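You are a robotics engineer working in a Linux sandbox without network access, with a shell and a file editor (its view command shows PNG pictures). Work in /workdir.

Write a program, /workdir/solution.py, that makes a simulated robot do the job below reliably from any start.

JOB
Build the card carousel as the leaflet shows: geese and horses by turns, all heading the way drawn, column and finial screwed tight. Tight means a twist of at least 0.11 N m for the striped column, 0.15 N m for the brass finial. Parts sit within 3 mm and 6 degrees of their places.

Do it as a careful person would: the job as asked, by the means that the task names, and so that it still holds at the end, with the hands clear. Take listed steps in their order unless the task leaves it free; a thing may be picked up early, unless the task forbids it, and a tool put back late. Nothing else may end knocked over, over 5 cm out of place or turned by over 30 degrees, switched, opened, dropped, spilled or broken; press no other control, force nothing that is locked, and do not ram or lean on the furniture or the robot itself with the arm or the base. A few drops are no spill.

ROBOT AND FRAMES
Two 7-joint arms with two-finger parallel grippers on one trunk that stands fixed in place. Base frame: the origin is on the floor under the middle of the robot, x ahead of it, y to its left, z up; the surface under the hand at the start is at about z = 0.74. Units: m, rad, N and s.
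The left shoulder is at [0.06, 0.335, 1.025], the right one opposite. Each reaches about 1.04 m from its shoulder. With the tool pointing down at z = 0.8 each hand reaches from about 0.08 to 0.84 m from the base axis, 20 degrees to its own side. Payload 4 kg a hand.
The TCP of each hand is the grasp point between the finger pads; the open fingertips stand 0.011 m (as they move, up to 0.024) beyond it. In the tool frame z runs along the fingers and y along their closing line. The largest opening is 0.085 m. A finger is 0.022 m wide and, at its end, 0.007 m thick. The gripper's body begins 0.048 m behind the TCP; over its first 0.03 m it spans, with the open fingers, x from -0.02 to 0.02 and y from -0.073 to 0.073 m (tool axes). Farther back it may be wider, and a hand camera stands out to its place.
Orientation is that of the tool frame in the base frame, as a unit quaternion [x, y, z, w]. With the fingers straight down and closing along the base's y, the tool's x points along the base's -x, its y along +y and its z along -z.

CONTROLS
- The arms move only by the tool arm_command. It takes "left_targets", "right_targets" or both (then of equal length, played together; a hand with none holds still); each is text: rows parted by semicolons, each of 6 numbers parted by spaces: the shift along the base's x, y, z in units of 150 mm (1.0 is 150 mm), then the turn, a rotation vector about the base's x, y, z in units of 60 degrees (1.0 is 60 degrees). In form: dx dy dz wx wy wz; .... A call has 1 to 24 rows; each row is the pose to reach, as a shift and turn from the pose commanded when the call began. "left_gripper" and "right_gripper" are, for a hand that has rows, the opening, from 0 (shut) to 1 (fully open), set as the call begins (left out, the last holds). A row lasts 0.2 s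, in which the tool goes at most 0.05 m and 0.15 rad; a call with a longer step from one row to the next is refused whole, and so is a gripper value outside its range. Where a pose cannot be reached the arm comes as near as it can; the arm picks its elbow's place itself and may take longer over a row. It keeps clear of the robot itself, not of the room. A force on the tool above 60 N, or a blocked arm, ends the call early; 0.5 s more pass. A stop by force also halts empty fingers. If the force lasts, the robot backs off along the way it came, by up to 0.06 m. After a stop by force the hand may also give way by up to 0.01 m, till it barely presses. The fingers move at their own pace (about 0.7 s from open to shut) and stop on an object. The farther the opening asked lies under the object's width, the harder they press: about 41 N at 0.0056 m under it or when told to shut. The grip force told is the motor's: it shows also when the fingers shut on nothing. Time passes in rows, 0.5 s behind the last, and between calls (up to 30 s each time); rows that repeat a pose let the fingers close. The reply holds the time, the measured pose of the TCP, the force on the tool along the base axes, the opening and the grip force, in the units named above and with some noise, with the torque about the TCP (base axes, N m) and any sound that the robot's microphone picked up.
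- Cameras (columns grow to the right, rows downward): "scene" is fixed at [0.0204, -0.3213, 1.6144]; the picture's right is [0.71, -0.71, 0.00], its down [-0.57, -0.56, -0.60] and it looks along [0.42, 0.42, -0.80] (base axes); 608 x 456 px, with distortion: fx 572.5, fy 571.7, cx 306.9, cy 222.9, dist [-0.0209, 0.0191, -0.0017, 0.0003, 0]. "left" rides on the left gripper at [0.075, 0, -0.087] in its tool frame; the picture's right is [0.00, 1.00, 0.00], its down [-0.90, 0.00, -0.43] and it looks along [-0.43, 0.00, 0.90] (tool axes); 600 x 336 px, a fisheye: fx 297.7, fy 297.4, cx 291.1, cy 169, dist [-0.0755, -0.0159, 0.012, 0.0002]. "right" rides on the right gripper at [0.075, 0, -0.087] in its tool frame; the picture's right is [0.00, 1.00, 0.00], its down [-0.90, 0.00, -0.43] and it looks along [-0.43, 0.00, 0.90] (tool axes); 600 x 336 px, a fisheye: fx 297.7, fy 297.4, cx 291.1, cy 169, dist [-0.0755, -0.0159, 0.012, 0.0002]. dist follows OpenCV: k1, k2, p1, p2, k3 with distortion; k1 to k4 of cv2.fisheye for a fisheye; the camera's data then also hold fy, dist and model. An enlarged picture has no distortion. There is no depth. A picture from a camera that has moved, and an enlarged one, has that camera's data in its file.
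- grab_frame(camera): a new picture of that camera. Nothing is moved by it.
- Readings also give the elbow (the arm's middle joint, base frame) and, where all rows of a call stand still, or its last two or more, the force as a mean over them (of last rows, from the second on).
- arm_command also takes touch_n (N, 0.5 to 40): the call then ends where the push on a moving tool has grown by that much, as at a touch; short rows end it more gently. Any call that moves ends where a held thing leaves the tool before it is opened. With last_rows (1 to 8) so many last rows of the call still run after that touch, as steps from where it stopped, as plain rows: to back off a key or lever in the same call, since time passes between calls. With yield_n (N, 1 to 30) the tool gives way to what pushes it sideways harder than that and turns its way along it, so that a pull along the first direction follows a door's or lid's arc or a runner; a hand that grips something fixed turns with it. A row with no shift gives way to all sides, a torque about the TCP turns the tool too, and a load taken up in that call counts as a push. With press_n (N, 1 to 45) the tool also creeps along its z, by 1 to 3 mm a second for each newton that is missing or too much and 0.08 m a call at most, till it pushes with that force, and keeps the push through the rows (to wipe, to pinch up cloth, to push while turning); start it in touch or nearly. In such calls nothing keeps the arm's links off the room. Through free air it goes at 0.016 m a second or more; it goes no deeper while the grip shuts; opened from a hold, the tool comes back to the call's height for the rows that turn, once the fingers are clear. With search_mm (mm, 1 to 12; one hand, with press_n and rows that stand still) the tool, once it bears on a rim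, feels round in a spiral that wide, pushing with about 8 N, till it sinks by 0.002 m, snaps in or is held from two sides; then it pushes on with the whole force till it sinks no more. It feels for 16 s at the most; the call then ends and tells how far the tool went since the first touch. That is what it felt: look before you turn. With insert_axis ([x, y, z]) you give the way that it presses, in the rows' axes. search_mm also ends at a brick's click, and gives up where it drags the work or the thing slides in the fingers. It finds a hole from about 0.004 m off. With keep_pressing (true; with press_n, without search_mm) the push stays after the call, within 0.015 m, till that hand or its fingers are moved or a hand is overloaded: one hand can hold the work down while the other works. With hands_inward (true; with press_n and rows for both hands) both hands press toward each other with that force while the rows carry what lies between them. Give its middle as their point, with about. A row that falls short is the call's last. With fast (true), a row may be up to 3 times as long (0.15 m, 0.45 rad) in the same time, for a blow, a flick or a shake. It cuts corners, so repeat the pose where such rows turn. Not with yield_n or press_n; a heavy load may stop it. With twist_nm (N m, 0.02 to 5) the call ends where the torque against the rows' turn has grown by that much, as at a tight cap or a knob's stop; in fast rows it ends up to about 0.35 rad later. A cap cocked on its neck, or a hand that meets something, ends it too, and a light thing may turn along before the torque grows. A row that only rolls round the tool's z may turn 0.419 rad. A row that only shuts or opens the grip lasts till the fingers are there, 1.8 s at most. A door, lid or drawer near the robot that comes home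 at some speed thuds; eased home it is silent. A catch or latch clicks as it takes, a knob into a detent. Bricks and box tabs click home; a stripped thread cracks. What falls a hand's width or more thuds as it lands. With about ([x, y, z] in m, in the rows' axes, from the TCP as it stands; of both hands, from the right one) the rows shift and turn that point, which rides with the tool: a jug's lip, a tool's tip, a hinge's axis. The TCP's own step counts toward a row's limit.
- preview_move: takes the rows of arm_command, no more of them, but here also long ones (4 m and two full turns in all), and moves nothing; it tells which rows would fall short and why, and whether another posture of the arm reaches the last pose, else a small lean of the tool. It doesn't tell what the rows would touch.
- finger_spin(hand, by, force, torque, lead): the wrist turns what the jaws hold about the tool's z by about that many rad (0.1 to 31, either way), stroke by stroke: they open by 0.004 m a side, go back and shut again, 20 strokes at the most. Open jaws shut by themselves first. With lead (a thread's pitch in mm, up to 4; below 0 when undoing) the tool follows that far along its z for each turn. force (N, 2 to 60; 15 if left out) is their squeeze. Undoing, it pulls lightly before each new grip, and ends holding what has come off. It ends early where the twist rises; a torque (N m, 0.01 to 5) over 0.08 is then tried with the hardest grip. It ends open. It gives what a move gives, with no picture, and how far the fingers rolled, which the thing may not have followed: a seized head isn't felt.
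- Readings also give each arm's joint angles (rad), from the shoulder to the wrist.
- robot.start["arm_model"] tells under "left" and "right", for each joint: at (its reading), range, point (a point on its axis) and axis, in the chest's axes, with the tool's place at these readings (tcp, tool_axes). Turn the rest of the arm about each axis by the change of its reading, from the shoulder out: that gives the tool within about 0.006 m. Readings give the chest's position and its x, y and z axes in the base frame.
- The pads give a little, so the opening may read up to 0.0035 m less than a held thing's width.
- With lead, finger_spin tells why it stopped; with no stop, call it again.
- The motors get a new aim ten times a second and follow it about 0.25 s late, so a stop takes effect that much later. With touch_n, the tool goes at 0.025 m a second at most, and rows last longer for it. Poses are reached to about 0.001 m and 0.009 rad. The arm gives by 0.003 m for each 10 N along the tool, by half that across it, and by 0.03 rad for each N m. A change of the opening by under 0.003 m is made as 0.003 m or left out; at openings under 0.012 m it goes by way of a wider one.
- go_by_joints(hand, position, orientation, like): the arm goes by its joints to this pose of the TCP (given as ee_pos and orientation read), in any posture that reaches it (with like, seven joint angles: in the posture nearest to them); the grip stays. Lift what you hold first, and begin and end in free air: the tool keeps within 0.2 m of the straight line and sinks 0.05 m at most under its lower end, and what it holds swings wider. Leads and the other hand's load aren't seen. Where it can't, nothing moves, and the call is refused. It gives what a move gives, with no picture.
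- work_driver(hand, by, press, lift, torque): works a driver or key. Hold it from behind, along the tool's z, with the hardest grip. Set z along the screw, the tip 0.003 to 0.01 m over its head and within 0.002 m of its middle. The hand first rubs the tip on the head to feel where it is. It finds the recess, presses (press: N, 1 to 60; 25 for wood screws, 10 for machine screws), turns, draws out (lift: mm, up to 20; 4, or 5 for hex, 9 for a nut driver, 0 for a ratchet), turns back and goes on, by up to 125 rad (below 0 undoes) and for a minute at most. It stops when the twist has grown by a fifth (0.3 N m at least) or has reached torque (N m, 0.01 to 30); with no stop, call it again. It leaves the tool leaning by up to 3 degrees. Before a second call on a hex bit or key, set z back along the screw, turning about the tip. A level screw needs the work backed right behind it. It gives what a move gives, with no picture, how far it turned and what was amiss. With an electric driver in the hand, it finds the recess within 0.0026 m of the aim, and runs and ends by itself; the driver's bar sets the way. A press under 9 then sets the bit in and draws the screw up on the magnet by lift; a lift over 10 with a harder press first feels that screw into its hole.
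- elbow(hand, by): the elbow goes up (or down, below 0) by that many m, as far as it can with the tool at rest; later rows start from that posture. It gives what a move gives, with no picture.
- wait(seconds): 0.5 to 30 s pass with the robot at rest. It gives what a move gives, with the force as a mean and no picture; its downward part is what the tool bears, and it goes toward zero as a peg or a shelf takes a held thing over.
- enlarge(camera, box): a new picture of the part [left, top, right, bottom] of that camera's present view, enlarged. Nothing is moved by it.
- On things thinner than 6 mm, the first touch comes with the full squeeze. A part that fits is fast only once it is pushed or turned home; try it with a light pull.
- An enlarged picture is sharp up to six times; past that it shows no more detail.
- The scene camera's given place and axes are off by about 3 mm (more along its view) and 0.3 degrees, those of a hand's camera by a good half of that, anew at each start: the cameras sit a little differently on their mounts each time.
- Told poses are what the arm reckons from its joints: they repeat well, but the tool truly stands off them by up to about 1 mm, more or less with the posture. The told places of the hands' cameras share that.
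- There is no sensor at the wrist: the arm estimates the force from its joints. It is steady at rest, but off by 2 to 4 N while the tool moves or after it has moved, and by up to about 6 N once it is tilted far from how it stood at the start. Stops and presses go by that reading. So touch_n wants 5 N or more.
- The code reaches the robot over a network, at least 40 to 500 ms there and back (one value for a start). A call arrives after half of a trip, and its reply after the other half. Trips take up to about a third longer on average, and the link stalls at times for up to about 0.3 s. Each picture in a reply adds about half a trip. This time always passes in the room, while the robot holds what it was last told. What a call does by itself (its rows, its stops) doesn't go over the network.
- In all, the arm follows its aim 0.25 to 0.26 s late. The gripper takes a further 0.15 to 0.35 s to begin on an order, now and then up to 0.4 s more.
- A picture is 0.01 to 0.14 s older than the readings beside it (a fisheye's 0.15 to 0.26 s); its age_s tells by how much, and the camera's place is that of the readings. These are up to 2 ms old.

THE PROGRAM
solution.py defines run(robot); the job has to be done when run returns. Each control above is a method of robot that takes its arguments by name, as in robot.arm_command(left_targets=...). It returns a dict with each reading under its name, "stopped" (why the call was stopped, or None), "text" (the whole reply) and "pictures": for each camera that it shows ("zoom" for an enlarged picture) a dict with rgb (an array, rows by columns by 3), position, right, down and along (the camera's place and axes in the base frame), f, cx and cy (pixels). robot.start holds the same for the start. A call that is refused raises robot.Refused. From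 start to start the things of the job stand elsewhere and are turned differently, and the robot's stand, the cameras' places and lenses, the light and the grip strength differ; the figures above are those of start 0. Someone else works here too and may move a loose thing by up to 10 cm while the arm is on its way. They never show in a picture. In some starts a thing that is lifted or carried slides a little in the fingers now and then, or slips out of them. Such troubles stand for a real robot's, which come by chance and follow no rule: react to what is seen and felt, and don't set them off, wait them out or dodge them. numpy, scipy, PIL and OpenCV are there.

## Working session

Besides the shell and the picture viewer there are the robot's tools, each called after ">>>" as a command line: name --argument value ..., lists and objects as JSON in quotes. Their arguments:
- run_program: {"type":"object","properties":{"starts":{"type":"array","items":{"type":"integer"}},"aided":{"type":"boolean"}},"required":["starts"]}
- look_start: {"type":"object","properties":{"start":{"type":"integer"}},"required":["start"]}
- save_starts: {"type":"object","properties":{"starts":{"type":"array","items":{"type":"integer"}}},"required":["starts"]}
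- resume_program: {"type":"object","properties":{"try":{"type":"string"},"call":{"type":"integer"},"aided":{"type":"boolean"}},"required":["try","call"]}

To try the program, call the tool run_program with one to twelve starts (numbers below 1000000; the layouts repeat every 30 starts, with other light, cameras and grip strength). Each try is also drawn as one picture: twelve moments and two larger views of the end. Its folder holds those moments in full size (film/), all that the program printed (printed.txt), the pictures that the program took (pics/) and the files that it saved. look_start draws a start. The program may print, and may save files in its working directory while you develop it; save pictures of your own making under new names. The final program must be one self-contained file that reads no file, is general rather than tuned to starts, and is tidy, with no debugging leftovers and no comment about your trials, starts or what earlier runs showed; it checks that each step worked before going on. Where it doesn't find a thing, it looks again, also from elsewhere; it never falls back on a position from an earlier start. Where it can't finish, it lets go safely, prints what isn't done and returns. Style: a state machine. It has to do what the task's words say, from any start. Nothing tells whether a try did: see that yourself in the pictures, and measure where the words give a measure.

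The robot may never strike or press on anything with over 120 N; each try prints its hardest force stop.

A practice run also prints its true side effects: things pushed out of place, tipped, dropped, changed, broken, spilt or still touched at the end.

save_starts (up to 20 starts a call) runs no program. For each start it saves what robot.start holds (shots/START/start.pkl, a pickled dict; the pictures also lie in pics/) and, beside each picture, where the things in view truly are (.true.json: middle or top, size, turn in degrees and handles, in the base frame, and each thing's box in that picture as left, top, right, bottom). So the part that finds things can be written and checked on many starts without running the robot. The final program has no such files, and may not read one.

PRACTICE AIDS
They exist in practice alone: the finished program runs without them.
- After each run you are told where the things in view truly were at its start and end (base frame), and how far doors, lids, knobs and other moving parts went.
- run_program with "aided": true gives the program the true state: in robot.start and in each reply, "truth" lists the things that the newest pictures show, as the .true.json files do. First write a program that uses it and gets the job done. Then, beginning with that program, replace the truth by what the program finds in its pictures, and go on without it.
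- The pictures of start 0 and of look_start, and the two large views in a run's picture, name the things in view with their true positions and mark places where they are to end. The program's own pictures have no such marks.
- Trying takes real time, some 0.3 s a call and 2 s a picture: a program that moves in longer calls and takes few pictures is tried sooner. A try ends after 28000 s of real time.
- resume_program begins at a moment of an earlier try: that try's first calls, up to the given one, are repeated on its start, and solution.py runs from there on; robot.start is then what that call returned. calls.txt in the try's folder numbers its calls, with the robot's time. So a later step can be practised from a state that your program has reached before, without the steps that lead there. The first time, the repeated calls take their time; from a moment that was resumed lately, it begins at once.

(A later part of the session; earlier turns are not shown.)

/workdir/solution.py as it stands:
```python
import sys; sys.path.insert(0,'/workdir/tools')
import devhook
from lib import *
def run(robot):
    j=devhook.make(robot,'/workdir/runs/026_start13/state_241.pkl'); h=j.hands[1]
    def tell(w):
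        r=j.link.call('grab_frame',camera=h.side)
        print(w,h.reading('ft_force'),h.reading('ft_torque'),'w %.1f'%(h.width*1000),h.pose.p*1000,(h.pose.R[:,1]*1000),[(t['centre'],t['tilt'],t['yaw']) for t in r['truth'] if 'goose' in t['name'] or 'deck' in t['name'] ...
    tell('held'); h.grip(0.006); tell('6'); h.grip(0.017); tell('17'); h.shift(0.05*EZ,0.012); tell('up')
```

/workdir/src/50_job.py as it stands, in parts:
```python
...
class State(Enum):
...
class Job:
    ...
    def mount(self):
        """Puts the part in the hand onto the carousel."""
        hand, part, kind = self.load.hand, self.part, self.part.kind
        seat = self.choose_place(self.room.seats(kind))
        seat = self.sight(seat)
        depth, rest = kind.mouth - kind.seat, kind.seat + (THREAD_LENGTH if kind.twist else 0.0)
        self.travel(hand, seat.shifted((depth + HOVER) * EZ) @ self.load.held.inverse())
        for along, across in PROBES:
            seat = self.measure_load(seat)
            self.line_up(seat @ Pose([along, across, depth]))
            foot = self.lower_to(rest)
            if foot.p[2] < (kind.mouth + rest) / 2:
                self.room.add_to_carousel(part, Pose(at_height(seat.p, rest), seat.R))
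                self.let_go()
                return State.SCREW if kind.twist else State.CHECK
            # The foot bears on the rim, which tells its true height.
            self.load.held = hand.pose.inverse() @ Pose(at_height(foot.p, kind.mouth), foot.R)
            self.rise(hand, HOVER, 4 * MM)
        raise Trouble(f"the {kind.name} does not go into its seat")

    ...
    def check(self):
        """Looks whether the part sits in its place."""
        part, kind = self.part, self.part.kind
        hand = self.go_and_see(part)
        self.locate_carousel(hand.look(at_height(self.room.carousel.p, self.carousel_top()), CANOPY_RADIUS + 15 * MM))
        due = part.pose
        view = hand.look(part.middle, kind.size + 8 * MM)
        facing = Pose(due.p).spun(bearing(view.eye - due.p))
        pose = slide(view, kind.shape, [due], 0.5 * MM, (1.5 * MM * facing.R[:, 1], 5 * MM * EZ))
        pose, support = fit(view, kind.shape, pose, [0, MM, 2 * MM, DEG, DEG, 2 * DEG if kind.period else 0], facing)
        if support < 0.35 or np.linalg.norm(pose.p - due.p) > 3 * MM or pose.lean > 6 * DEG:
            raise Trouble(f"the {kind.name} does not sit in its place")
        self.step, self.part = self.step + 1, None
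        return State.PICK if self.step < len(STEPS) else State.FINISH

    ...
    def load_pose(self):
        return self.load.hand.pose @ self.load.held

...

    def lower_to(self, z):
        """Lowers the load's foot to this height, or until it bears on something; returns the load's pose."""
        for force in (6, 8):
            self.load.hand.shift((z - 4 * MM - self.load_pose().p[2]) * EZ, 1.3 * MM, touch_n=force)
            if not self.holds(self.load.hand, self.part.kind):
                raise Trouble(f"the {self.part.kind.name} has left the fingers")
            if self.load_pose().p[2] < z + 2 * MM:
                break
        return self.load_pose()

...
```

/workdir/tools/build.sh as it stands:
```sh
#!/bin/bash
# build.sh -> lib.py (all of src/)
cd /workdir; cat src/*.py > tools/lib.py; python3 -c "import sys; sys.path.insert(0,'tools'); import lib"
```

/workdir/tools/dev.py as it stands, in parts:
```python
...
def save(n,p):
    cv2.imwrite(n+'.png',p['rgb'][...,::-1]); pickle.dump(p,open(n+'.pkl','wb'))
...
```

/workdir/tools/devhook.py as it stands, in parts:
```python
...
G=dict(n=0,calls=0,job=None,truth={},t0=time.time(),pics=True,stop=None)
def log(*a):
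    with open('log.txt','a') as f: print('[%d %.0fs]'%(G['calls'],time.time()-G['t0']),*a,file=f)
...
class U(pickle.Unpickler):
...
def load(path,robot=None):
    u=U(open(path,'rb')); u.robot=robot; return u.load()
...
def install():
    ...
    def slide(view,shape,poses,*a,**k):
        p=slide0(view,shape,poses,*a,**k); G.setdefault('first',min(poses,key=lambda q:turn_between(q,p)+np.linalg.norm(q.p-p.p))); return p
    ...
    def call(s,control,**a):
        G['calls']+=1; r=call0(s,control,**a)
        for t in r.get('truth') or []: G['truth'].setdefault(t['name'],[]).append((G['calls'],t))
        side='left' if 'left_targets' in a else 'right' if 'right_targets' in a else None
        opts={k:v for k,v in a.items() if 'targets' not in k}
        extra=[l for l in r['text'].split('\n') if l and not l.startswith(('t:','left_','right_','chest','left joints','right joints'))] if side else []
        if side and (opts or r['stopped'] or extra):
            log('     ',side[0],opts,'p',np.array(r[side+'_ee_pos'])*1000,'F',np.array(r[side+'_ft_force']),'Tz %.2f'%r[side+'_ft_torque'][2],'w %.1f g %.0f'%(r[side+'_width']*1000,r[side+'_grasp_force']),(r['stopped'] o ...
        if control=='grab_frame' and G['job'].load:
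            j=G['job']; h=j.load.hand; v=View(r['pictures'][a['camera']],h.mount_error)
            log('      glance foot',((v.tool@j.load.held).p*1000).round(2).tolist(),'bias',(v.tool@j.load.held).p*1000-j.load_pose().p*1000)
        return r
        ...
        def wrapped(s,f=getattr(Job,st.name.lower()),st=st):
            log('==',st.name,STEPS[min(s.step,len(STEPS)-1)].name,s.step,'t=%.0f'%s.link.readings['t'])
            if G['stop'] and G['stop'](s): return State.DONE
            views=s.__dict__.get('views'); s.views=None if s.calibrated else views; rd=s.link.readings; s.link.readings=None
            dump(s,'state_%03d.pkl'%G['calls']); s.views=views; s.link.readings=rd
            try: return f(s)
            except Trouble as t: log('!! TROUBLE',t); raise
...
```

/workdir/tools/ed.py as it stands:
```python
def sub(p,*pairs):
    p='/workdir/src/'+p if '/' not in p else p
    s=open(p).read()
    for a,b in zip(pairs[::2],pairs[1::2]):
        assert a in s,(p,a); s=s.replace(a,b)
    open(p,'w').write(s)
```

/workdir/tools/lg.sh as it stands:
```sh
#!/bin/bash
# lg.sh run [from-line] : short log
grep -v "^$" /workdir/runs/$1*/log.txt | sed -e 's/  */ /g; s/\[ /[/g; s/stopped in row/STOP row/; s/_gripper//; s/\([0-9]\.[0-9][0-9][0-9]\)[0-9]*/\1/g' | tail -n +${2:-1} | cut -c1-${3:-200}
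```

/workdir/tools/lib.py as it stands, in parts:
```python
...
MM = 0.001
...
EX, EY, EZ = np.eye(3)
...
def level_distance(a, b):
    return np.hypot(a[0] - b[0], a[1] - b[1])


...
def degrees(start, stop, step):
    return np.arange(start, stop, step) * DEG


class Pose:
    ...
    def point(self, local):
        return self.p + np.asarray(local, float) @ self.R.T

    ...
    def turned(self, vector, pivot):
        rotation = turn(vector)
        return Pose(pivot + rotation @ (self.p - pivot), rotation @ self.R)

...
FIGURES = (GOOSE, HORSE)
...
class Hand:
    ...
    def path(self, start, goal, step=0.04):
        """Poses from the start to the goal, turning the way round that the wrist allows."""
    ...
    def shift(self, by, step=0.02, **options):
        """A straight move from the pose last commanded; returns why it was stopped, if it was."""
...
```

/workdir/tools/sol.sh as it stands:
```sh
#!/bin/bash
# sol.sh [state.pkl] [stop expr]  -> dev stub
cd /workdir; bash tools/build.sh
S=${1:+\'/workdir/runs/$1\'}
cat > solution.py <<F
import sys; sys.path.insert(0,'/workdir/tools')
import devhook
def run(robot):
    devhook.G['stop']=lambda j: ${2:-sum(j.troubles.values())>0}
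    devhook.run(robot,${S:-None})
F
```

>>> resume_program --try "026_start13" --call 257 --aided true

```text
start 13: the program ran to its end; ended at 501 s after 7 calls; force stops 0; side effects: none; picture: runs/027_start13/film.png
truly, at the start (base frame, m): carousel base middle [0.467, -0.12, 0.78], turned -90.0 degrees; plastic washer middle [0.302, 0.016, 0.759], turned -90.0 degrees; carousel deck middle [0.289, 0.139, 0.762], turned -161.0 degrees; carousel goose middle [0.441, -0.275, 0.801], turned -90.0 degrees; carousel horse middle [0.441, -0.35, 0.801], turned -90.0 degrees; carousel goose middle [0.521, -0.425, 0.801], turned -90.0 degrees; carousel horse middle [0.521, -0.275, 0.801], turned -90.0 degrees; carousel goose middle [0.521, -0.35, 0.801], turned -90.0 degrees; carousel horse middle [0.441, -0.425, 0.801], turned -90.0 degrees; striped canopy middle [0.495, 0.145, 0.773], turned -90.0 degrees; pennant flag middle [0.331, -0.372, 0.777], turned -90.0 degrees; striped column middle [0.507, 0.015, 0.814], turned -90.0 degrees; brass finial middle [0.325, -0.162, 0.762], turned 128.0 degrees; carousel project board middle [0.412, -0.12, 0.751], turned -90.0 degrees; carousel leaflet middle [0.757, -0.12, 0.873], turned -88.0 degrees; scalloped mount middle [0.573, -0.665, 0.799], turned -90.0 degrees
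truly, at the end (base frame, m): carousel base middle [0.467, -0.117, 0.78], turned -90.0 degrees; carousel deck middle [0.467, -0.116, 0.786], turned -102.0 degrees; carousel goose middle [0.502, -0.077, 0.824], turned 138.0 degrees; carousel horse middle [0.441, -0.35, 0.801], turned -90.0 degrees; carousel goose middle [0.484, -0.168, 0.824], turned 18.0 degrees; carousel horse middle [0.521, -0.275, 0.801], turned -90.0 degrees; carousel goose middle [0.413, -0.105, 0.824], turned -102.0 degrees; carousel horse middle [0.441, -0.425, 0.801], turned -90.0 degrees; striped canopy middle [0.495, 0.145, 0.773], turned -90.0 degrees; pennant flag middle [0.331, -0.372, 0.777], turned -90.0 degrees; striped column middle [0.467, -0.117, 0.865], turned 15.0 degrees; brass finial middle [0.325, -0.162, 0.762], turned 128.0 degrees; carousel project board middle [0.412, -0.119, 0.751], turned -90.0 degrees; carousel leaflet middle [0.757, -0.12, 0.873], turned -88.0 degrees
held [ 2.5 -3.   5.5] [ 0.3  0.3 -0.2] w 2.9 [ 488.1 -164.4  873.9] [ 298.1 -954.5   -2.5] [([0.467, -0.117, 0.786], 3, -102.0), ([0.502, -0.08, 0.826], 3, 138.0), ([0.484, -0.166, 0.822], 0, 18.0), ([0.42, -0.108, 0.826], 6, -102.0)]
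6 [ 1.1 -1.9  2.7] [ 0.3 -0.1 -0.1] w 5.5 [ 487.7 -164.4  871.6] [ 301.6 -953.4    3.3] [([0.467, -0.116, 0.786], 0, -102.0), ([0.502, -0.077, 0.824], 0, 138.0), ([0.483, -0.166, 0.824], 1, 18.0), ([0.413, -0.105, 0.824], 4, -102.0)]
17 [ 1.1 -1.9  2.7] [ 0.3 -0.1 -0.1] w 16.8 [ 487.8 -164.4  871.7] [ 301.6 -953.4    3.6] [([0.467, -0.116, 0.786], 0, -102.0), ([0.501, -0.078, 0.824], 1, 138.0), ([0.484, -0.168, 0.824], 3, 18.0), ([0.413, -0.105, 0.824], 4, -102.0)]
up [ 2.8 -0.8 -0.6] [ 0.   0.4 -0.1] w 16.8 [ 487.7 -164.8  921.9] [ 301.6 -953.4    3.6] [([0.467, -0.116, 0.786], 0, -102.0), ([0.502, -0.077, 0.824], 1, 138.0), ([0.484, -0.168, 0.824], 3, 18.0), ([0.413, -0.105, 0.824], 4, -102.0)]
```

```bash
cd /workdir
python3 - <<'E'
import sys; sys.path.insert(0,'tools')
from ed import sub
sub('50_job.py','''            foot = self.lower_to(rest)
''','''            foot = self.lower_to(rest, kind in FIGURES)
''','''    def lower_to(self, z):
        """Lowers the load's foot to this height, or until it bears on something; returns the load's pose."""
        for force in (6, 8):
            self.load.hand.shift((z - 4 * MM - self.load_pose().p[2]) * EZ, 1.3 * MM, touch_n=force)
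''','''    def lower_to(self, z, lightly=False):
        """Lowers the load's foot to this height, or until it bears on something; returns the load's pose.

        Lightly, it ends a hair above that height: a push off the axis would rock the deck.
        """
        aim = z + (0.6 if lightly else -4) * MM
        for force in (6, 8):
            self.load.hand.shift((aim - self.load_pose().p[2]) * EZ, 1.3 * MM, touch_n=force)
''','''        pose = slide(view, kind.shape, [due], 0.5 * MM, (1.5''','''        leans = [due.turned(a * due.R[:, 0], due.point(5 * MM * EZ)) for a in degrees(-4, 5, 1)] if kind.foot else [due]
        pose = slide(view, kind.shape, leans, 0.5 * MM, (1.5''')
sub('/workdir/tools/devhook.py','''            if G['stop'] and''','''            if st in (State.PICK,State.FINISH) and s.step and G['truth']:
                log('   truth',[(t['name'][9:12],round(t['centre'][2]*1000),t['tilt']) for t in G['last'] if t['name'][9:12] in('goo','hor','dec') and level_distance(t['centre'],s.room.carousel.p)<.07])
            if G['stop'] and''','''        for t in r.get('truth') or []:''','''        G['last']=r.get('truth') or G.get('last',[])
        for t in r.get('truth') or []:''')
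E
tools/sol.sh 024_start13/state_175.pkl
```

```text
(no output)
```

>>> resume_program --try "024_start13" --call 175 --aided true

```text
start 13: the program ran to its end; ended at 473 s after 68 calls; force stops 0; side effects: none; picture: runs/028_start13/film.png
truly, at the start (base frame, m): carousel base middle [0.467, -0.12, 0.78], turned -90.0 degrees; plastic washer middle [0.302, 0.016, 0.759], turned -90.0 degrees; carousel deck middle [0.289, 0.139, 0.762], turned -161.0 degrees; carousel goose middle [0.441, -0.275, 0.801], turned -90.0 degrees; carousel horse middle [0.441, -0.35, 0.801], turned -90.0 degrees; carousel goose middle [0.521, -0.425, 0.801], turned -90.0 degrees; carousel horse middle [0.521, -0.275, 0.801], turned -90.0 degrees; carousel goose middle [0.521, -0.35, 0.801], turned -90.0 degrees; carousel horse middle [0.441, -0.425, 0.801], turned -90.0 degrees; striped canopy middle [0.495, 0.145, 0.773], turned -90.0 degrees; pennant flag middle [0.331, -0.372, 0.777], turned -90.0 degrees; striped column middle [0.507, 0.015, 0.814], turned -90.0 degrees; brass finial middle [0.325, -0.162, 0.762], turned 128.0 degrees; carousel project board middle [0.412, -0.12, 0.751], turned -90.0 degrees; carousel leaflet middle [0.757, -0.12, 0.873], turned -88.0 degrees; scalloped mount middle [0.573, -0.665, 0.799], turned -90.0 degrees
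truly, at the end (base frame, m): carousel base middle [0.467, -0.117, 0.78], turned -90.0 degrees; carousel deck middle [0.466, -0.117, 0.786], turned -102.0 degrees; carousel goose middle [0.5, -0.078, 0.824], turned 138.0 degrees; carousel horse middle [0.441, -0.35, 0.801], turned -90.0 degrees; carousel goose middle [0.497, -0.275, 0.758], turned 41.0 degrees; carousel horse middle [0.521, -0.275, 0.801], turned -90.0 degrees; carousel goose middle [0.415, -0.106, 0.824], turned -101.0 degrees; carousel horse middle [0.441, -0.425, 0.801], turned -90.0 degrees; striped canopy middle [0.495, 0.145, 0.773], turned -90.0 degrees; pennant flag middle [0.331, -0.372, 0.777], turned -90.0 degrees; striped column middle [0.467, -0.117, 0.865], turned 15.0 degrees; brass finial middle [0.325, -0.162, 0.762], turned 128.0 degrees; carousel project board middle [0.412, -0.119, 0.751], turned -90.0 degrees; carousel leaflet middle [0.757, -0.12, 0.873], turned -88.0 degrees; scalloped mount middle [0.573, -0.665, 0.799], turned -90.0 degrees; tree layer middle [0.526, -0.665, 0.799], turned -90.0 degrees
MOUNT, step 6: the right arm was stopped: stopped in row 11 (right hand): the held thing left the tool; the commanded pose is now the measured one
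```

```bash
cd /workdir; tools/lg.sh 028 | grep -v "glance\|touch_n': 9\|'right': 0.2" | cut -c1-150 | tail -22; python3 -c "
from PIL import Image
im=Image.open('runs/028_start13/film.png'); im.crop((0,600,1280,1000)).save('/tmp/m.png')"
```

```text
[210 50s] f009_goose_measure sup 0.82 p [521.7 -349.9 750.4] d [-0.2 0. 0. ] loc [-0. -0.2 0. ] rot [0. 0.3 -0.2]
[212 52s] r {'touch_n': 10} p [522.7 -345.2 852.4] F [0.7 2.8 1.3] Tz 0.08 w 16.8 g 0 
[213 54s] r {'right': 0.0} p [522.7 -345.3 852.7] F [0.1 2.7 1.6] Tz 0.09 w 2.9 g 15 
[214 56s] == MOUNT goose 4 t=422
[218 63s] f010_goose_locate_carousel sup 0.48 p [467.2 -116.7 0. ] d [1.6 0.8 0. ] loc [1.4 1.1 0. ] rot [0. 0. -0.1]
[220 64s] f011_goose_measure_mouth sup 1.00 p [416. -106.3 783. ] d [-0.2 0.3 0. ] loc [-0.3 -0.2 0. ] rot [0. 0. 0.]
[220 65s] f012_goose_measure_load sup 1.00 p [416.7 -107.5 808.3] d [-0. -0.2 0. ] loc [0.2 0. -0. ] rot [0. 0. 0.]
[226 73s] r {'touch_n': 6} p [416. -101. 876.4] F [1.3 0.7 0.9] Tz -0.03 w 2.9 g 16 
[228 78s] == CHECK goose 4 t=440
[230 80s] f013_goose_locate_carousel sup 0.55 p [466.6 -116.5 0. ] d [-0.6 0.2 0. ] loc [-0.7 0.1 0. ] rot [0. 0. -0.8]
[231 81s] f014_goose_check sup 0.80 p [415.4 -105.6 773.3] d [-0.1 -0.2 -0.1] loc [0.3 -0.1 -0.1] rot [0.1 0.4 1.3]
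[231 81s] == PICK goose 5 t=444
[231 81s] truth [('dec', 786, 0), ('goo', 824, 0), ('goo', 824, 0)]
[234 87s] f015_goose_measure sup 0.78 p [522.2 -425.1 750.4] d [1.2 -0.1 0. ] loc [0.2 1.2 0. ] rot [0. 0. -1.7]
[234 87s] plan 1.42 right z [-0.0, 0.5, -0.87] x [0.01, -0.87, -0.5]
[237 90s] f016_goose_measure sup 0.60 p [521.9 -425.1 750.4] d [-0.3 -0. 0. ] loc [-0. -0.3 0. ] rot [0. -0.3 -0.4]
[239 91s] r {'touch_n': 10} p [521.5 -428.4 853.1] F [2. 0.4 0.2] Tz 0.18 w 16.8 g 0 
[240 93s] r {'right': 0.0} p [521.6 -428.4 853.4] F [2. 0.4 0.4] Tz 0.17 w 3.2 g 15 
[241 96s] == MOUNT goose 5 t=469
[243 100s] r {} p [511.3 -294.6 978.4] F [1.8 -1.8 2. ] Tz -0.03 w 0.0 g 16 STOP row 11 (right hand): the held thing left the tool; the commanded pose
[243 100s] !! TROUBLE the right arm was stopped: STOP row 11 (right hand): the held thing left the tool; the commanded pose is now the measured one
[243 100s] == RECOVER goose 5 t=473
```

View /tmp/m.png

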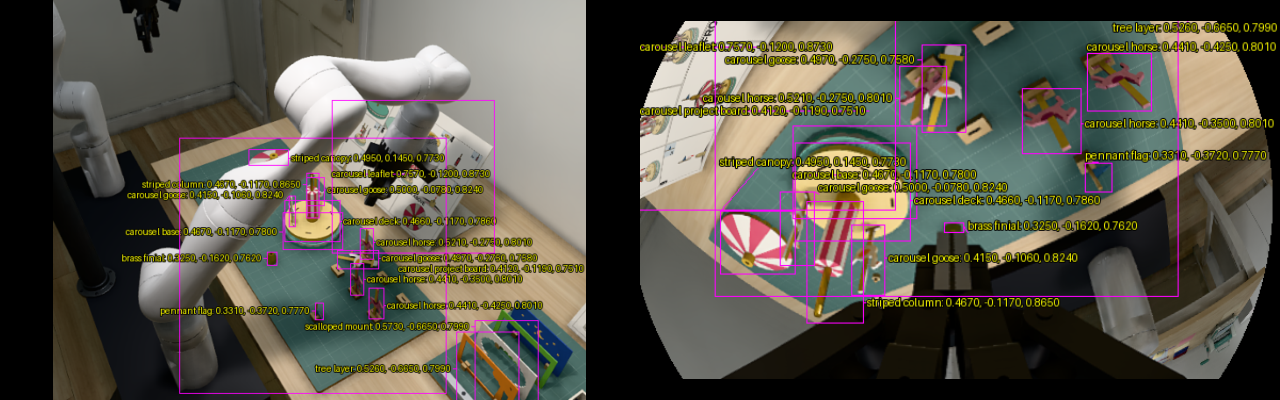

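```bash
cd /workdir
tools/sol.sh 028_start13/state_231.pkl
```

```text
(no output)
```

>>> resume_program --try "028_start13" --call 231 --aided true

```text
start 13: the program ran to its end; ended at 567 s after 69 calls; force stops 0; side effects: none; picture: runs/029_start13/film.png
truly, at the start (base frame, m): carousel base middle [0.467, -0.12, 0.78], turned -90.0 degrees; plastic washer middle [0.302, 0.016, 0.759], turned -90.0 degrees; carousel deck middle [0.289, 0.139, 0.762], turned -161.0 degrees; carousel goose middle [0.441, -0.275, 0.801], turned -90.0 degrees; carousel horse middle [0.441, -0.35, 0.801], turned -90.0 degrees; carousel goose middle [0.521, -0.425, 0.801], turned -90.0 degrees; carousel horse middle [0.521, -0.275, 0.801], turned -90.0 degrees; carousel goose middle [0.521, -0.35, 0.801], turned -90.0 degrees; carousel horse middle [0.441, -0.425, 0.801], turned -90.0 degrees; striped canopy middle [0.495, 0.145, 0.773], turned -90.0 degrees; pennant flag middle [0.331, -0.372, 0.777], turned -90.0 degrees; striped column middle [0.507, 0.015, 0.814], turned -90.0 degrees; brass finial middle [0.325, -0.162, 0.762], turned 128.0 degrees; carousel project board middle [0.412, -0.12, 0.751], turned -90.0 degrees; carousel leaflet middle [0.757, -0.12, 0.873], turned -88.0 degrees; scalloped mount middle [0.573, -0.665, 0.799], turned -90.0 degrees
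truly, at the end (base frame, m): carousel base middle [0.467, -0.117, 0.78], turned -90.0 degrees; carousel deck middle [0.466, -0.116, 0.786], turned -103.0 degrees; carousel horse middle [0.441, -0.342, 0.803], turned -90.0 degrees; carousel goose middle [0.481, -0.166, 0.824], turned 17.0 degrees; carousel horse middle [0.431, -0.154, 0.824], turned -42.0 degrees; carousel goose middle [0.416, -0.105, 0.824], turned -103.0 degrees; carousel horse middle [0.441, -0.425, 0.801], turned -90.0 degrees; striped canopy middle [0.495, 0.145, 0.773], turned -90.0 degrees; pennant flag middle [0.331, -0.372, 0.777], turned -90.0 degrees; striped column middle [0.467, -0.117, 0.865], turned 15.0 degrees; brass finial middle [0.325, -0.162, 0.762], turned 128.0 degrees; carousel project board middle [0.412, -0.119, 0.751], turned -90.0 degrees; battery light bar middle [0.479, -0.665, 0.757], turned -90.0 degrees; tree layer middle [0.526, -0.665, 0.799], turned -90.0 degrees; scalloped mount middle [0.573, -0.665, 0.799], turned -90.0 degrees; grass layer middle [0.624, -0.665, 0.799], turned -90.0 degrees
PICK, step 8: the right hand was stopped on its way up: stopped in row 7 (right hand): the held thing left the tool; the commanded pose is now the measured one
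```

```bash
cd /workdir && ls && wc -l src/*.py && cat src/00_head.py && cat tools/sol.sh tools/lg.sh tools/ed.py
```

```text
out
pics
runs
shots
solution.py
src
start0
tools
  181 src/00_head.py
  213 src/10_vision.py
  127 src/15_survey.py
  117 src/20_shapes.py
  181 src/25_kinds.py
  172 src/30_hand.py
  158 src/35_room.py
  142 src/40_plan.py
  435 src/50_job.py
 1726 total
"""Builds the card carousel of the leaflet, with two arms and their hand cameras.

The program is a state machine that takes each part of the leaflet through the states PICK, MOUNT,
SCREW and CHECK. Parts are spotted by their colours in wide pictures and measured by their outlines
in enlarged ones. A state that does not work out raises Trouble, which leads to RECOVER.

Lengths are in metres and angles in radians, in the robot's base frame.
"""
from collections import Counter
from dataclasses import dataclass, field
from enum import Enum, auto
from functools import lru_cache
from typing import Callable

import cv2
import numpy as np
from scipy.ndimage import gaussian_filter1d
from scipy.optimize import least_squares
from scipy.spatial.transform import Rotation

MM = 0.001
DEG = np.pi / 180
EX, EY, EZ = np.eye(3)

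# The workplace.
TABLE_Z, MAT_Z = 0.740, 0.749
MAT_HALF = np.array([165, 390]) * MM
LEAFLET_HALF_WIDTH, LEAFLET_LENGTH, LEAFLET_LEAN = 210 * MM, 305 * MM, 30 * DEG
HOLDER_TOP = MAT_Z + 11 * MM

# The kit.
BASE_RADIUS, BASE_HEIGHT, BASE_BEVEL = 76 * MM, 20 * MM, 2 * MM
SHAFT_RADIUS, SHAFT_BEVEL, SPINDLE_LENGTH, BORE_RADIUS = 4 * MM, 1 * MM, 43 * MM, 4.5 * MM
WASHER_RADIUS, WASHER_HEIGHT = 16 * MM, 4 * MM
DECK_RADIUS, DECK_HEIGHT, DECK_HUB_RADIUS, DECK_HUB_HEIGHT = 70 * MM, 10 * MM, 15 * MM, 16 * MM
SLOT_CIRCLE, SLOT_LENGTH, SLOT_WIDTH = 52 * MM, 14.6 * MM, 3.3 * MM
COLUMN_RADIUS, COLUMN_HEIGHT, ROD_LENGTH = 15 * MM, 78 * MM, 53 * MM
CANOPY_RADIUS, CANOPY_RIM, CANOPY_HEIGHT = 78 * MM, 6 * MM, 48 * MM
CANOPY_HUB_RADIUS, CANOPY_HUB_HEIGHT = 12 * MM, 14 * MM
FINIAL_RADIUS, FINIAL_WAIST, FINIAL_HEIGHT = 12 * MM, 14 * MM, 27 * MM
FINIAL_TOP_RADIUS, FINIAL_BORE = 7 * MM, 2.75 * MM
FIGURE_HEIGHT, FIGURE_THICKNESS, TAB_LENGTH = 92 * MM, 3 * MM, 9.6 * MM
FLAG_RADIUS, FLAG_LENGTH = 2.5 * MM, 57 * MM

# Heights in the finished carousel.
BASE_TOP = MAT_Z + BASE_HEIGHT
SPINDLE_TOP = BASE_TOP + SPINDLE_LENGTH
DECK_TOP = BASE_TOP + WASHER_HEIGHT + DECK_HEIGHT
COLUMN_TOP = DECK_TOP + DECK_HUB_HEIGHT + 0.5 * MM + COLUMN_HEIGHT
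ROD_TOP = COLUMN_TOP + ROD_LENGTH
CANOPY_TOP = ROD_TOP - 13 * MM
FINIAL_TOP = CANOPY_TOP + FINIAL_HEIGHT
FLAG_DEPTH = 10 * MM
THREAD_LENGTH = 3.5 * MM

# The robot.
SHOULDER = {"left": np.array([0.06, 0.335, 1.025]), "right": np.array([0.06, -0.335, 1.025])}
UPPER_ARM, FOREARM, WRIST_TO_TCP = 0.4207, 0.3144, 0.3095
FULL_OPENING, FINGER_WIDTH = 85 * MM, 22 * MM


class Trouble(Exception):
    """A step did not work out."""


# ---------------------------------------------------------------- geometry

def unit(v):
    return np.asarray(v, float) / np.linalg.norm(v, axis=-1, keepdims=True)


def dot(a, b):
    return (a * b).sum(-1)


def heading(angle):
    """The level unit vector at this angle from the base's x."""
    return np.array([np.cos(angle), np.sin(angle), 0.0])


def bearing(v):
    return np.arctan2(v[1], v[0])


def wrap(angle, period=2 * np.pi):
    return (angle + period / 2) % period - period / 2


def angle_about(axis, a, b):
    """The angle from a to b, both square to the axis."""
    return np.arctan2(dot(np.cross(a, b), axis), dot(a, b))


def at_height(point, z):
    return np.array([point[0], point[1], z])


def level_distance(a, b):
    return np.hypot(a[0] - b[0], a[1] - b[1])


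def turn(vector):
    """The rotation matrix of a rotation vector."""
    return cv2.Rodrigues(np.asarray(vector, float))[0]


def turn_vector(matrix):
    return Rotation.from_matrix(matrix).as_rotvec()


def turn_onto(a, b):
    """The least rotation that takes direction a to direction b."""
    axis = np.cross(unit(a), unit(b))
    sine = np.linalg.norm(axis)
    return turn(axis / max(sine, 1e-12) * np.arctan2(sine, unit(a) @ unit(b)))


def tool_axes(yaw, tilt=0.0):
    """Fingers down, camera towards the robot; leant by tilt to the camera's side, then yawed."""
    return turn(yaw * EZ) @ turn(-tilt * EY) @ np.diag([-1.0, 1.0, -1.0])


def millimetres(*values):
    return np.array(values, float) * MM


def degrees(start, stop, step):
    return np.arange(start, stop, step) * DEG


class Pose:
    """A rigid frame: its origin p and the matrix R whose columns are its axes."""

    def __init__(self, p=(0, 0, 0), R=np.eye(3)):
        self.p, self.R = np.array(p, float), np.array(R, float)

    @staticmethod
    def stack(poses):
        """Many poses as one, so that they can be multiplied from the right at once."""
        return Pose([pose.p for pose in poses], [pose.R for pose in poses])

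    def __matmul__(self, other):
        return Pose(self.p + self.R @ other.p, self.R @ other.R)

    def point(self, local):
        return self.p + np.asarray(local, float) @ self.R.T

    def inverse(self):
        return Pose(-self.R.T @ self.p, self.R.T)

    def shifted(self, by):
        return Pose(self.p + by, self.R)

    def turned(self, vector, pivot):
        rotation = turn(vector)
        return Pose(pivot + rotation @ (self.p - pivot), rotation @ self.R)

    def nudged(self, six):
        """Shifted and turned a little in its own axes."""
        return self @ Pose(six[:3], turn(six[3:]))

    def spun(self, angle):
        """Turned about the upright through its origin."""
        return self.turned(angle * EZ, self.p)

    def erect(self):
        """Turned the least way that makes z point up."""
        return Pose(self.p, turn_onto(self.R[:, 2], EZ) @ self.R)

    @property
    def lean(self):
        return np.arccos(np.clip(self.R[2, 2], -1, 1))

    @property
    def yaw(self):
        return bearing(self.R[:, 1]) - np.pi / 2


CAMERA = Pose([0.075, 0.0, -0.0877], np.array([[0, 1, 0], [-0.9028, 0, -0.43], [-0.43, 0, 0.9028]]).T)


#!/bin/bash
# sol.sh [state.pkl] [stop expr]  -> dev stub
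cd /workdir; bash tools/build.sh
S=${1:+\'/workdir/runs/$1\'}
cat > solution.py <<F
import sys; sys.path.insert(0,'/workdir/tools')
import devhook
def run(robot):
    devhook.G['stop']=lambda j: ${2:-sum(j.troubles.values())>0}
    devhook.run(robot,${S:-None})
F
#!/bin/bash
# lg.sh run [from-line] : short log
grep -v "^$" /workdir/runs/$1*/log.txt | sed -e 's/  */ /g; s/\[ /[/g; s/stopped in row/STOP row/; s/_gripper//; s/\([0-9]\.[0-9][0-9][0-9]\)[0-9]*/\1/g' | tail -n +${2:-1} | cut -c1-${3:-200}
def sub(p,*pairs):
    p='/workdir/src/'+p if '/' not in p else p
    s=open(p).read()
    for a,b in zip(pairs[::2],pairs[1::2]):
        assert a in s,(p,a); s=s.replace(a,b)
    open(p,'w').write(s)
```

```bash
cd /workdir && cat src/10_vision.py src/15_survey.py
```

```text
# ---------------------------------------------------------------- pictures

def through_fisheye(local, distortion):
    """Where points in a fisheye camera's axes are seen, in focal lengths from the picture's middle."""
    angle = np.minimum(np.arctan2(np.hypot(local[..., 0], local[..., 1]), local[..., 2]), 1.4)
    bent = angle * np.polyval(np.append(distortion[::-1], 1), angle ** 2)
    return bent[..., None] * unit(local[..., :2] + 1e-9)


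class View:
    """A picture of a hand's camera, whole (a fisheye) or enlarged, with the poses of camera and tool."""

    def __init__(self, picture, mount_error):
        self.rgb = picture["rgb"].astype(np.float32)
        axes = np.array([picture["right"], picture["down"], picture["along"]]).T
        self.told = Pose(picture["position"], Rotation.from_matrix(axes).as_matrix())
        self.tool = self.told @ CAMERA.inverse()
        self.f = picture["f"]
        self.middle = np.array([picture["cx"], picture["cy"]])
        self.fisheye = picture["dist"] if picture.get("model") == "fisheye" else None
        self.set_mount(mount_error)

    def set_mount(self, mount_error):
        self.camera = self.told.nudged(mount_error)
        self.eye = self.camera.p

    def project(self, points):
        local = (np.asarray(points) - self.eye) @ self.camera.R
        if self.fisheye is not None:
            return self.f * through_fisheye(local, self.fisheye) + self.middle
        return self.f * local[..., :2] / np.maximum(local[..., 2:], 1e-3) + self.middle

    def pixels_per_metre(self, point):
        return self.f / max((point - self.eye) @ self.camera.R[:, 2], 1e-3)

    def sample(self, pixels, image=None):
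        """The values at these pixels; NaN outside the picture."""
        image = self.rgb if image is None else image
        flat = np.asarray(pixels, np.float32).reshape(-1, 2)
        padded = np.pad(flat, ((0, -len(flat) % 1024), (0, 0))).reshape(-1, 1024, 2)
        values = cv2.remap(image, padded, None, cv2.INTER_LINEAR, borderValue=(np.nan,) * 4)
        return values.reshape((-1,) + image.shape[2:])[:len(flat)].reshape(np.shape(pixels)[:-1] + image.shape[2:])

    def colours(self, points):
        return self.sample(self.project(points))

    def blind(self, points):
        """Takes out of the picture what lies behind the body that these points span."""
        ahead = points[(points - self.eye) @ self.camera.R[:, 2] > 10 * MM]
        hidden = np.zeros(self.rgb.shape[:2], np.uint8)
        if len(ahead) > 2:
            cv2.fillConvexPoly(hidden, cv2.convexHull(self.project(ahead).astype(np.int32)), 1)
        self.rgb[hidden > 0] = np.nan


# ---------------------------------------------------------------- outlines
# An outline is an array (n, 2, 3): points on the edges of a part, each with its edge's direction.
# A shape is a function that gives a part's outline as an eye sees it, both in the part's frame.

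def arc(centre, radius, count, start=0.0, end=2 * np.pi):
    angle = start + (np.arange(count) + 0.5) * (end - start) / count
    outward = np.stack([np.cos(angle), np.sin(angle), 0 * angle], 1)
    return np.stack([np.asarray(centre) + radius * outward, np.cross(EZ, outward)], 1)


def circle(z, radius, count):
    return arc(z * EZ, radius, count)


def line(a, b, count):
    a, b = np.asarray(a, float), np.asarray(b, float)
    share = (np.arange(count)[:, None] + 0.5) / count
    return np.stack([a + share * (b - a), np.tile(unit(b - a), (count, 1))], 1)


def polygon(corners, spacing):
    """The edges from corner to corner."""
    return np.concatenate([line(a, b, max(1, int(np.linalg.norm(b - a) / spacing)))
                           for a, b in zip(corners[:-1], corners[1:])])


def flanks(eye, radius, low, high, count):
    """The two sides of a cylinder about z, as seen from the eye; none if it is seen end on."""
    off_axis = np.hypot(eye[0], eye[1])
    if off_axis < radius + 0.1 * abs(eye[2] - high):
        return np.zeros((0, 2, 3))
    sides = [radius * heading(bearing(eye) + sign * np.arccos(radius / off_axis)) for sign in (-1, 1)]
    return np.concatenate([line(side + low * EZ, side + high * EZ, count) for side in sides])


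def facing_arc(eye, z, radius, count, far=False, half_span=75 * DEG):
    """The part of a circle about z that is nearest to the eye, or farthest from it."""
    middle = bearing(eye) + (np.pi if far else 0.0)
    return arc(z * EZ, radius, count, middle - half_span, middle + half_span)


def upper_rim(eye, z, radius, count):
    """The upper rim of a cylinder about z: all of it if the eye is well above it, else its near side."""
    from_above = eye[2] - z > 0.4 * np.hypot(eye[0], eye[1])
    return circle(z, radius, 2 * count) if from_above else facing_arc(eye, z, radius, count)


def placed(outline, pose):
    return np.stack([pose.point(outline[:, 0]), outline[:, 1] @ pose.R.T], 1)


def raised(shape, z):
    return lambda eye: placed(shape(eye - z * EZ), Pose(z * EZ))


def joined(*shapes):
    return lambda eye: np.concatenate([shape(eye) for shape in shapes])


def seen_outline(shape, pose, view):
    return placed(shape(pose.inverse().point(view.eye)), pose)


def image_normals(view, outline):
    pixels = view.project(outline[:, 0])
    along = unit(view.project(outline[:, 0] + 1e-4 * outline[:, 1]) - pixels + 1e-12)
    return pixels, along, np.stack([along[:, 1], -along[:, 0]], 1)


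class Edges:
    """For each point of an outline, the picture's edge that lies across it within reach (pixels)."""

    def __init__(self, view, outline, reach):
        pixels, along, self.normals = image_normals(view, outline)
        steps = np.arange(-reach - 2.5, reach + 2.51, 0.5)
        grid = (pixels[:, None, None] + steps[:, None, None] * self.normals[:, None, None]
                + np.array([-1.5, 0, 1.5])[:, None] * along[:, None, None])
        profile = np.sqrt(view.sample(grid).mean(2) + 8)
        slope = np.linalg.norm(gaussian_filter1d(profile, 2, axis=1, order=1), axis=2)[:, 4:-4]
        steps = steps[4:-4]
        self.in_view = np.isfinite(slope).all(1)
        slope = np.nan_to_num(slope)
        peak = (slope[:, 1:-1] >= slope[:, :-2]) & (slope[:, 1:-1] > slope[:, 2:])
        merit = peak * np.minimum(slope[:, 1:-1], 0.5) * (1 - 0.5 * (steps[1:-1] / reach) ** 2)
        best, rows = merit.argmax(1) + 1, np.arange(len(pixels))
        before, top, after = (slope[rows, best + k] for k in (-1, 0, 1))
        offset = steps[best] + 0.25 * (before - after) / np.minimum(before - 2 * top + after, -1e-9)
        self.found = self.in_view & peak.any(1) & (top > 0.05)
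        self.pixels = pixels + np.where(self.found, offset, 0)[:, None] * self.normals

    def misfit(self, view, outline):
        return ((view.project(outline[:, 0]) - self.pixels) * self.normals).sum(1)[self.found]


def fit(view, shape, pose, freedom, frame=None):
    """Fits a part's outline to the picture's edges.

    freedom holds how far the pose may be off, as three shifts and three turns in the frame's axes
    and about its origin. Returns the pose and the share of the outline that has an edge on it.
    """
    frame = frame or Pose(pose.p)
    freedom = np.asarray(freedom, float)
    free = freedom > 0
    in_frame = frame.inverse() @ pose

    def posed(values):
        six = np.zeros(6)
        six[free] = values * freedom[free]
        return frame.nudged(six) @ in_frame

    def misfits(values):
        return edges.misfit(view, placed(outline, posed(values)))

    values, scale = np.zeros(free.sum()), view.pixels_per_metre(pose.p)
    for reach in (1.5 * MM, 0.7 * MM, 0.4 * MM):
        span = max(2.0, np.ceil(reach * scale))
        outline = shape(posed(values).inverse().point(view.eye))
        edges = Edges(view, placed(outline, posed(values)), span)
        values = least_squares(lambda x: np.append(misfits(x) / max(0.5, 0.2 * span), x), values,
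                               loss="cauchy", max_nfev=25).x
    on_edge = np.abs(misfits(values)) < max(0.9, 0.2 * MM * scale)
    return posed(values), on_edge.sum() / max(edges.in_view.sum(), 0.6 * len(outline))


def grid(step, *spans):
    """Shifts on a grid that reaches to either side along each of the spanning vectors."""
    shifts = np.zeros((1, 3))
    for span in spans:
        count = round(np.linalg.norm(span) / step)
        shifts = (shifts[:, None] + np.arange(-count, count + 1)[:, None] * step * unit(span)).reshape(-1, 3)
    return shifts


def slide(view, shape, poses, step, spans, blank=None):
    """Shifts a part's outline from each of the poses over a grid, to where it lies best on the edges.

    blank is a further outline, on which no edges should lie.
    """
    blur = max(1.0, 0.5 * step * view.pixels_per_metre(poses[0].p))
    smooth = cv2.GaussianBlur(np.sqrt(view.rgb + 8), (0, 0), blur)
    across, down = (cv2.Sobel(smooth, cv2.CV_32F, dx, 1 - dx) * blur / 8 for dx in (1, 0))
    shifts = grid(step, *spans)

    def on_edges(outline):
        normals = image_normals(view, outline)[2]
        pixels = view.project(outline[:, 0] + shifts[:, None])
        slope = view.sample(pixels, across) * normals[:, :1] + view.sample(pixels, down) * normals[:, 1:]
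        strength = np.nan_to_num(np.linalg.norm(slope, axis=2))
        return (strength / (strength + 0.3)).mean(1)

    scores = np.array([on_edges(seen_outline(shape, pose, view))
                       - (0.4 * on_edges(seen_outline(blank, pose, view)) if blank else 0) for pose in poses])
    which, where = np.unravel_index(scores.argmax(), scores.shape)
    return poses[which].shifted(shifts[where])


# ---------------------------------------------------------------- the survey

WORK_AREA = ((0.13, 0.97), (-0.60, 0.56))
CELL = 2 * MM
MAT_TINT = np.array([-0.23, -0.03])


def above(value, limit, softness=0.05):
    return np.clip(0.5 + (value - limit) / (2 * softness), 0, 1)


def tints(rgb):
    """Lightness, and red and blue against green, all as logarithms."""
    logs = np.log(rgb + 5)
    return logs.mean(-1), logs[..., 0] - logs[..., 1], logs[..., 2] - logs[..., 1]


def colour_cast(views):
    """A camera's colour cast, from the mat: it is the least red thing that fills much of the work area."""
    x, y = np.meshgrid(np.arange(0.25, 0.65, 0.01), np.arange(-0.4, 0.4, 0.01))
    ground = np.stack([x, y, np.full_like(x, MAT_Z)], -1).reshape(-1, 3)
    rgb = np.concatenate([v.colours(ground)[v.sample(v.project(ground), unhidden(v)) > 0.5] for v in views])
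    _, red, blue = tints(rgb[rgb.max(1) > 50])
    on_mat = red < np.percentile(red, 25) + 0.1
    return np.array([np.median(red[on_mat]), np.median(blue[on_mat])]) - MAT_TINT


def unhidden(view):
    """1 where a whole picture shows the room, 0 at the open fingers and the dark border."""
    down, across = np.indices(view.rgb.shape[:2]) - view.middle[::-1, None, None]
    fingers = (down > 0.1 * view.f) & (np.abs(across) > 0.27 * view.f)
    return (~fingers & (np.hypot(across, down) < 0.9 * view.f)).astype(np.float32)


def colour_layers(view, cast):
    """For each colour of the kit, how far each pixel shows it."""
    light, red, blue = tints(view.rgb)
    red, blue = red - cast[0], blue - cast[1]
    lit = above(view.rgb.max(2), 30, 10) * unhidden(view)
    green = above(-red, 0.12) * above(-blue, -0.1) * above(blue, -0.25) * lit
    mat_light = np.median(light[green > 0.5]) if (green > 0.5).any() else 0.0
    layers = {
        "green": green,
        "mint": green * above(light - mat_light - 2.5 * (red - MAT_TINT[0]), 0.38, 0.12),
        "blue": above(blue, 0.12) * above(blue - red, 0.2),
        "red": above(red, 0.42, 0.1) * above(blue, -0.02),
        "pink": above(red, 0.16) * above(blue, -0.08),
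        "white": above(-np.abs(red), -0.14) * above(-np.abs(blue), -0.13),
        "wood": above(red, 0.02) * above(-blue, 0.1),
        "yellow": above(red, -0.02) * above(-blue, 0.2) * above(-blue - red, 0.02),
        "gold": above(red, -0.02) * above(-blue, 0.4, 0.12) * above(-blue - red, 0.15),
    }
    return {name: (layer * lit).astype(np.float32) for name, layer in layers.items()}


class Patch:
    """Points of a part, of which at least a share show one of some colours (or, if not wanted, none of them)."""

    def __init__(self, colours, points, share=1.0, wanted=True):
        self.colours, self.points = colours, np.atleast_2d(points)
        self.share, self.wanted = share, wanted


class Survey:
    """Whole pictures from several places, laid together over the work area at any height."""

    def __init__(self, views, casts):
        self.views = views
        self.layers = [colour_layers(view, cast) for view, cast in zip(views, casts)]
        self.coarse = [np.arange(low, high, 4 * CELL) for low, high in WORK_AREA]
        self.size = tuple(4 * len(axis) for axis in self.coarse)
        self.corner = np.array([low for low, _ in WORK_AREA]) - 1.5 * CELL
        self.lookups, self.maps = {}, {}

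    def level(self, colours, z):
        """Maps over x and y of how far these colours are seen at a height, and of what is seen at all."""
        step = int(round((z - MAT_Z) / (4 * MM)))
        if step not in self.lookups:
            x, y = np.meshgrid(*self.coarse, indexing="ij")
            grid = np.stack([x, y, np.full_like(x, MAT_Z + step * 4 * MM)], -1)
            lookups = [cv2.resize(v.project(grid).astype(np.float32), self.size[::-1]) for v in self.views]
            weights = [cv2.remap(unhidden(v), at, None, cv2.INTER_LINEAR) for v, at in zip(self.views, lookups)]
            self.lookups[step] = lookups, sum(weights)
        lookups, weight = self.lookups[step]
        if (colours, step) not in self.maps:
            shown = sum(cv2.remap(np.minimum(sum(layers[c] for c in colours.split()), 1), at, None, cv2.INTER_LINEAR)
                        for layers, at in zip(self.layers, lookups))
            self.maps[colours, step] = shown / np.maximum(weight, 1)
        return self.maps[colours, step], np.minimum(weight, 1)

    def match(self, patches, pose):
        """A map of how well the patches fit, for every shift of the pose in x and y."""
        total = np.ones(self.size, np.float32)
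        for patch in patches:
            shown, seen = np.zeros((2,) + self.size, np.float32)
            for point in pose.point(patch.points):
                offsets = np.round(point[:2] / CELL).astype(int)
                to = tuple(slice(max(-k, 0), n - max(k, 0)) for k, n in zip(offsets, self.size))
                source = tuple(slice(max(k, 0), n - max(-k, 0)) for k, n in zip(offsets, self.size))
                colour, known = self.level(patch.colours, point[2])
                shown[to] += colour[source]
                seen[to] += known[source]
            share = shown / np.maximum(seen, 0.6 * len(patch.points))
            total *= 0.02 + 0.98 * np.minimum((share if patch.wanted else 1 - share) / patch.share, 1)
        return total

    def search(self, patches, attitudes, allowed=None, count=1, apart=30 * MM):
        """The best places of a part as (merit, pose), best first.

        attitudes are poses over the origin; allowed tells of points whether the part may be there.
        """
        best, which = np.zeros(self.size, np.float32), np.zeros(self.size, int)
        for k, attitude in enumerate(attitudes):
            merit = cv2.GaussianBlur(self.match(patches, attitude), (0, 0), 0.7)
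            which[merit > best] = k
            best = np.maximum(best, merit)
        places = np.dstack([*(np.indices(self.size) * CELL + self.corner[:, None, None]), np.zeros(self.size)])
        if allowed:
            best[~allowed(places)] = 0
        found = []
        for _ in range(count):
            cell = np.unravel_index(best.argmax(), self.size)
            found.append((best[cell], attitudes[which[cell]].shifted(places[cell])))
            cv2.circle(best, (int(cell[1]), int(cell[0])), int(apart / CELL), 0, -1)
        return found
```

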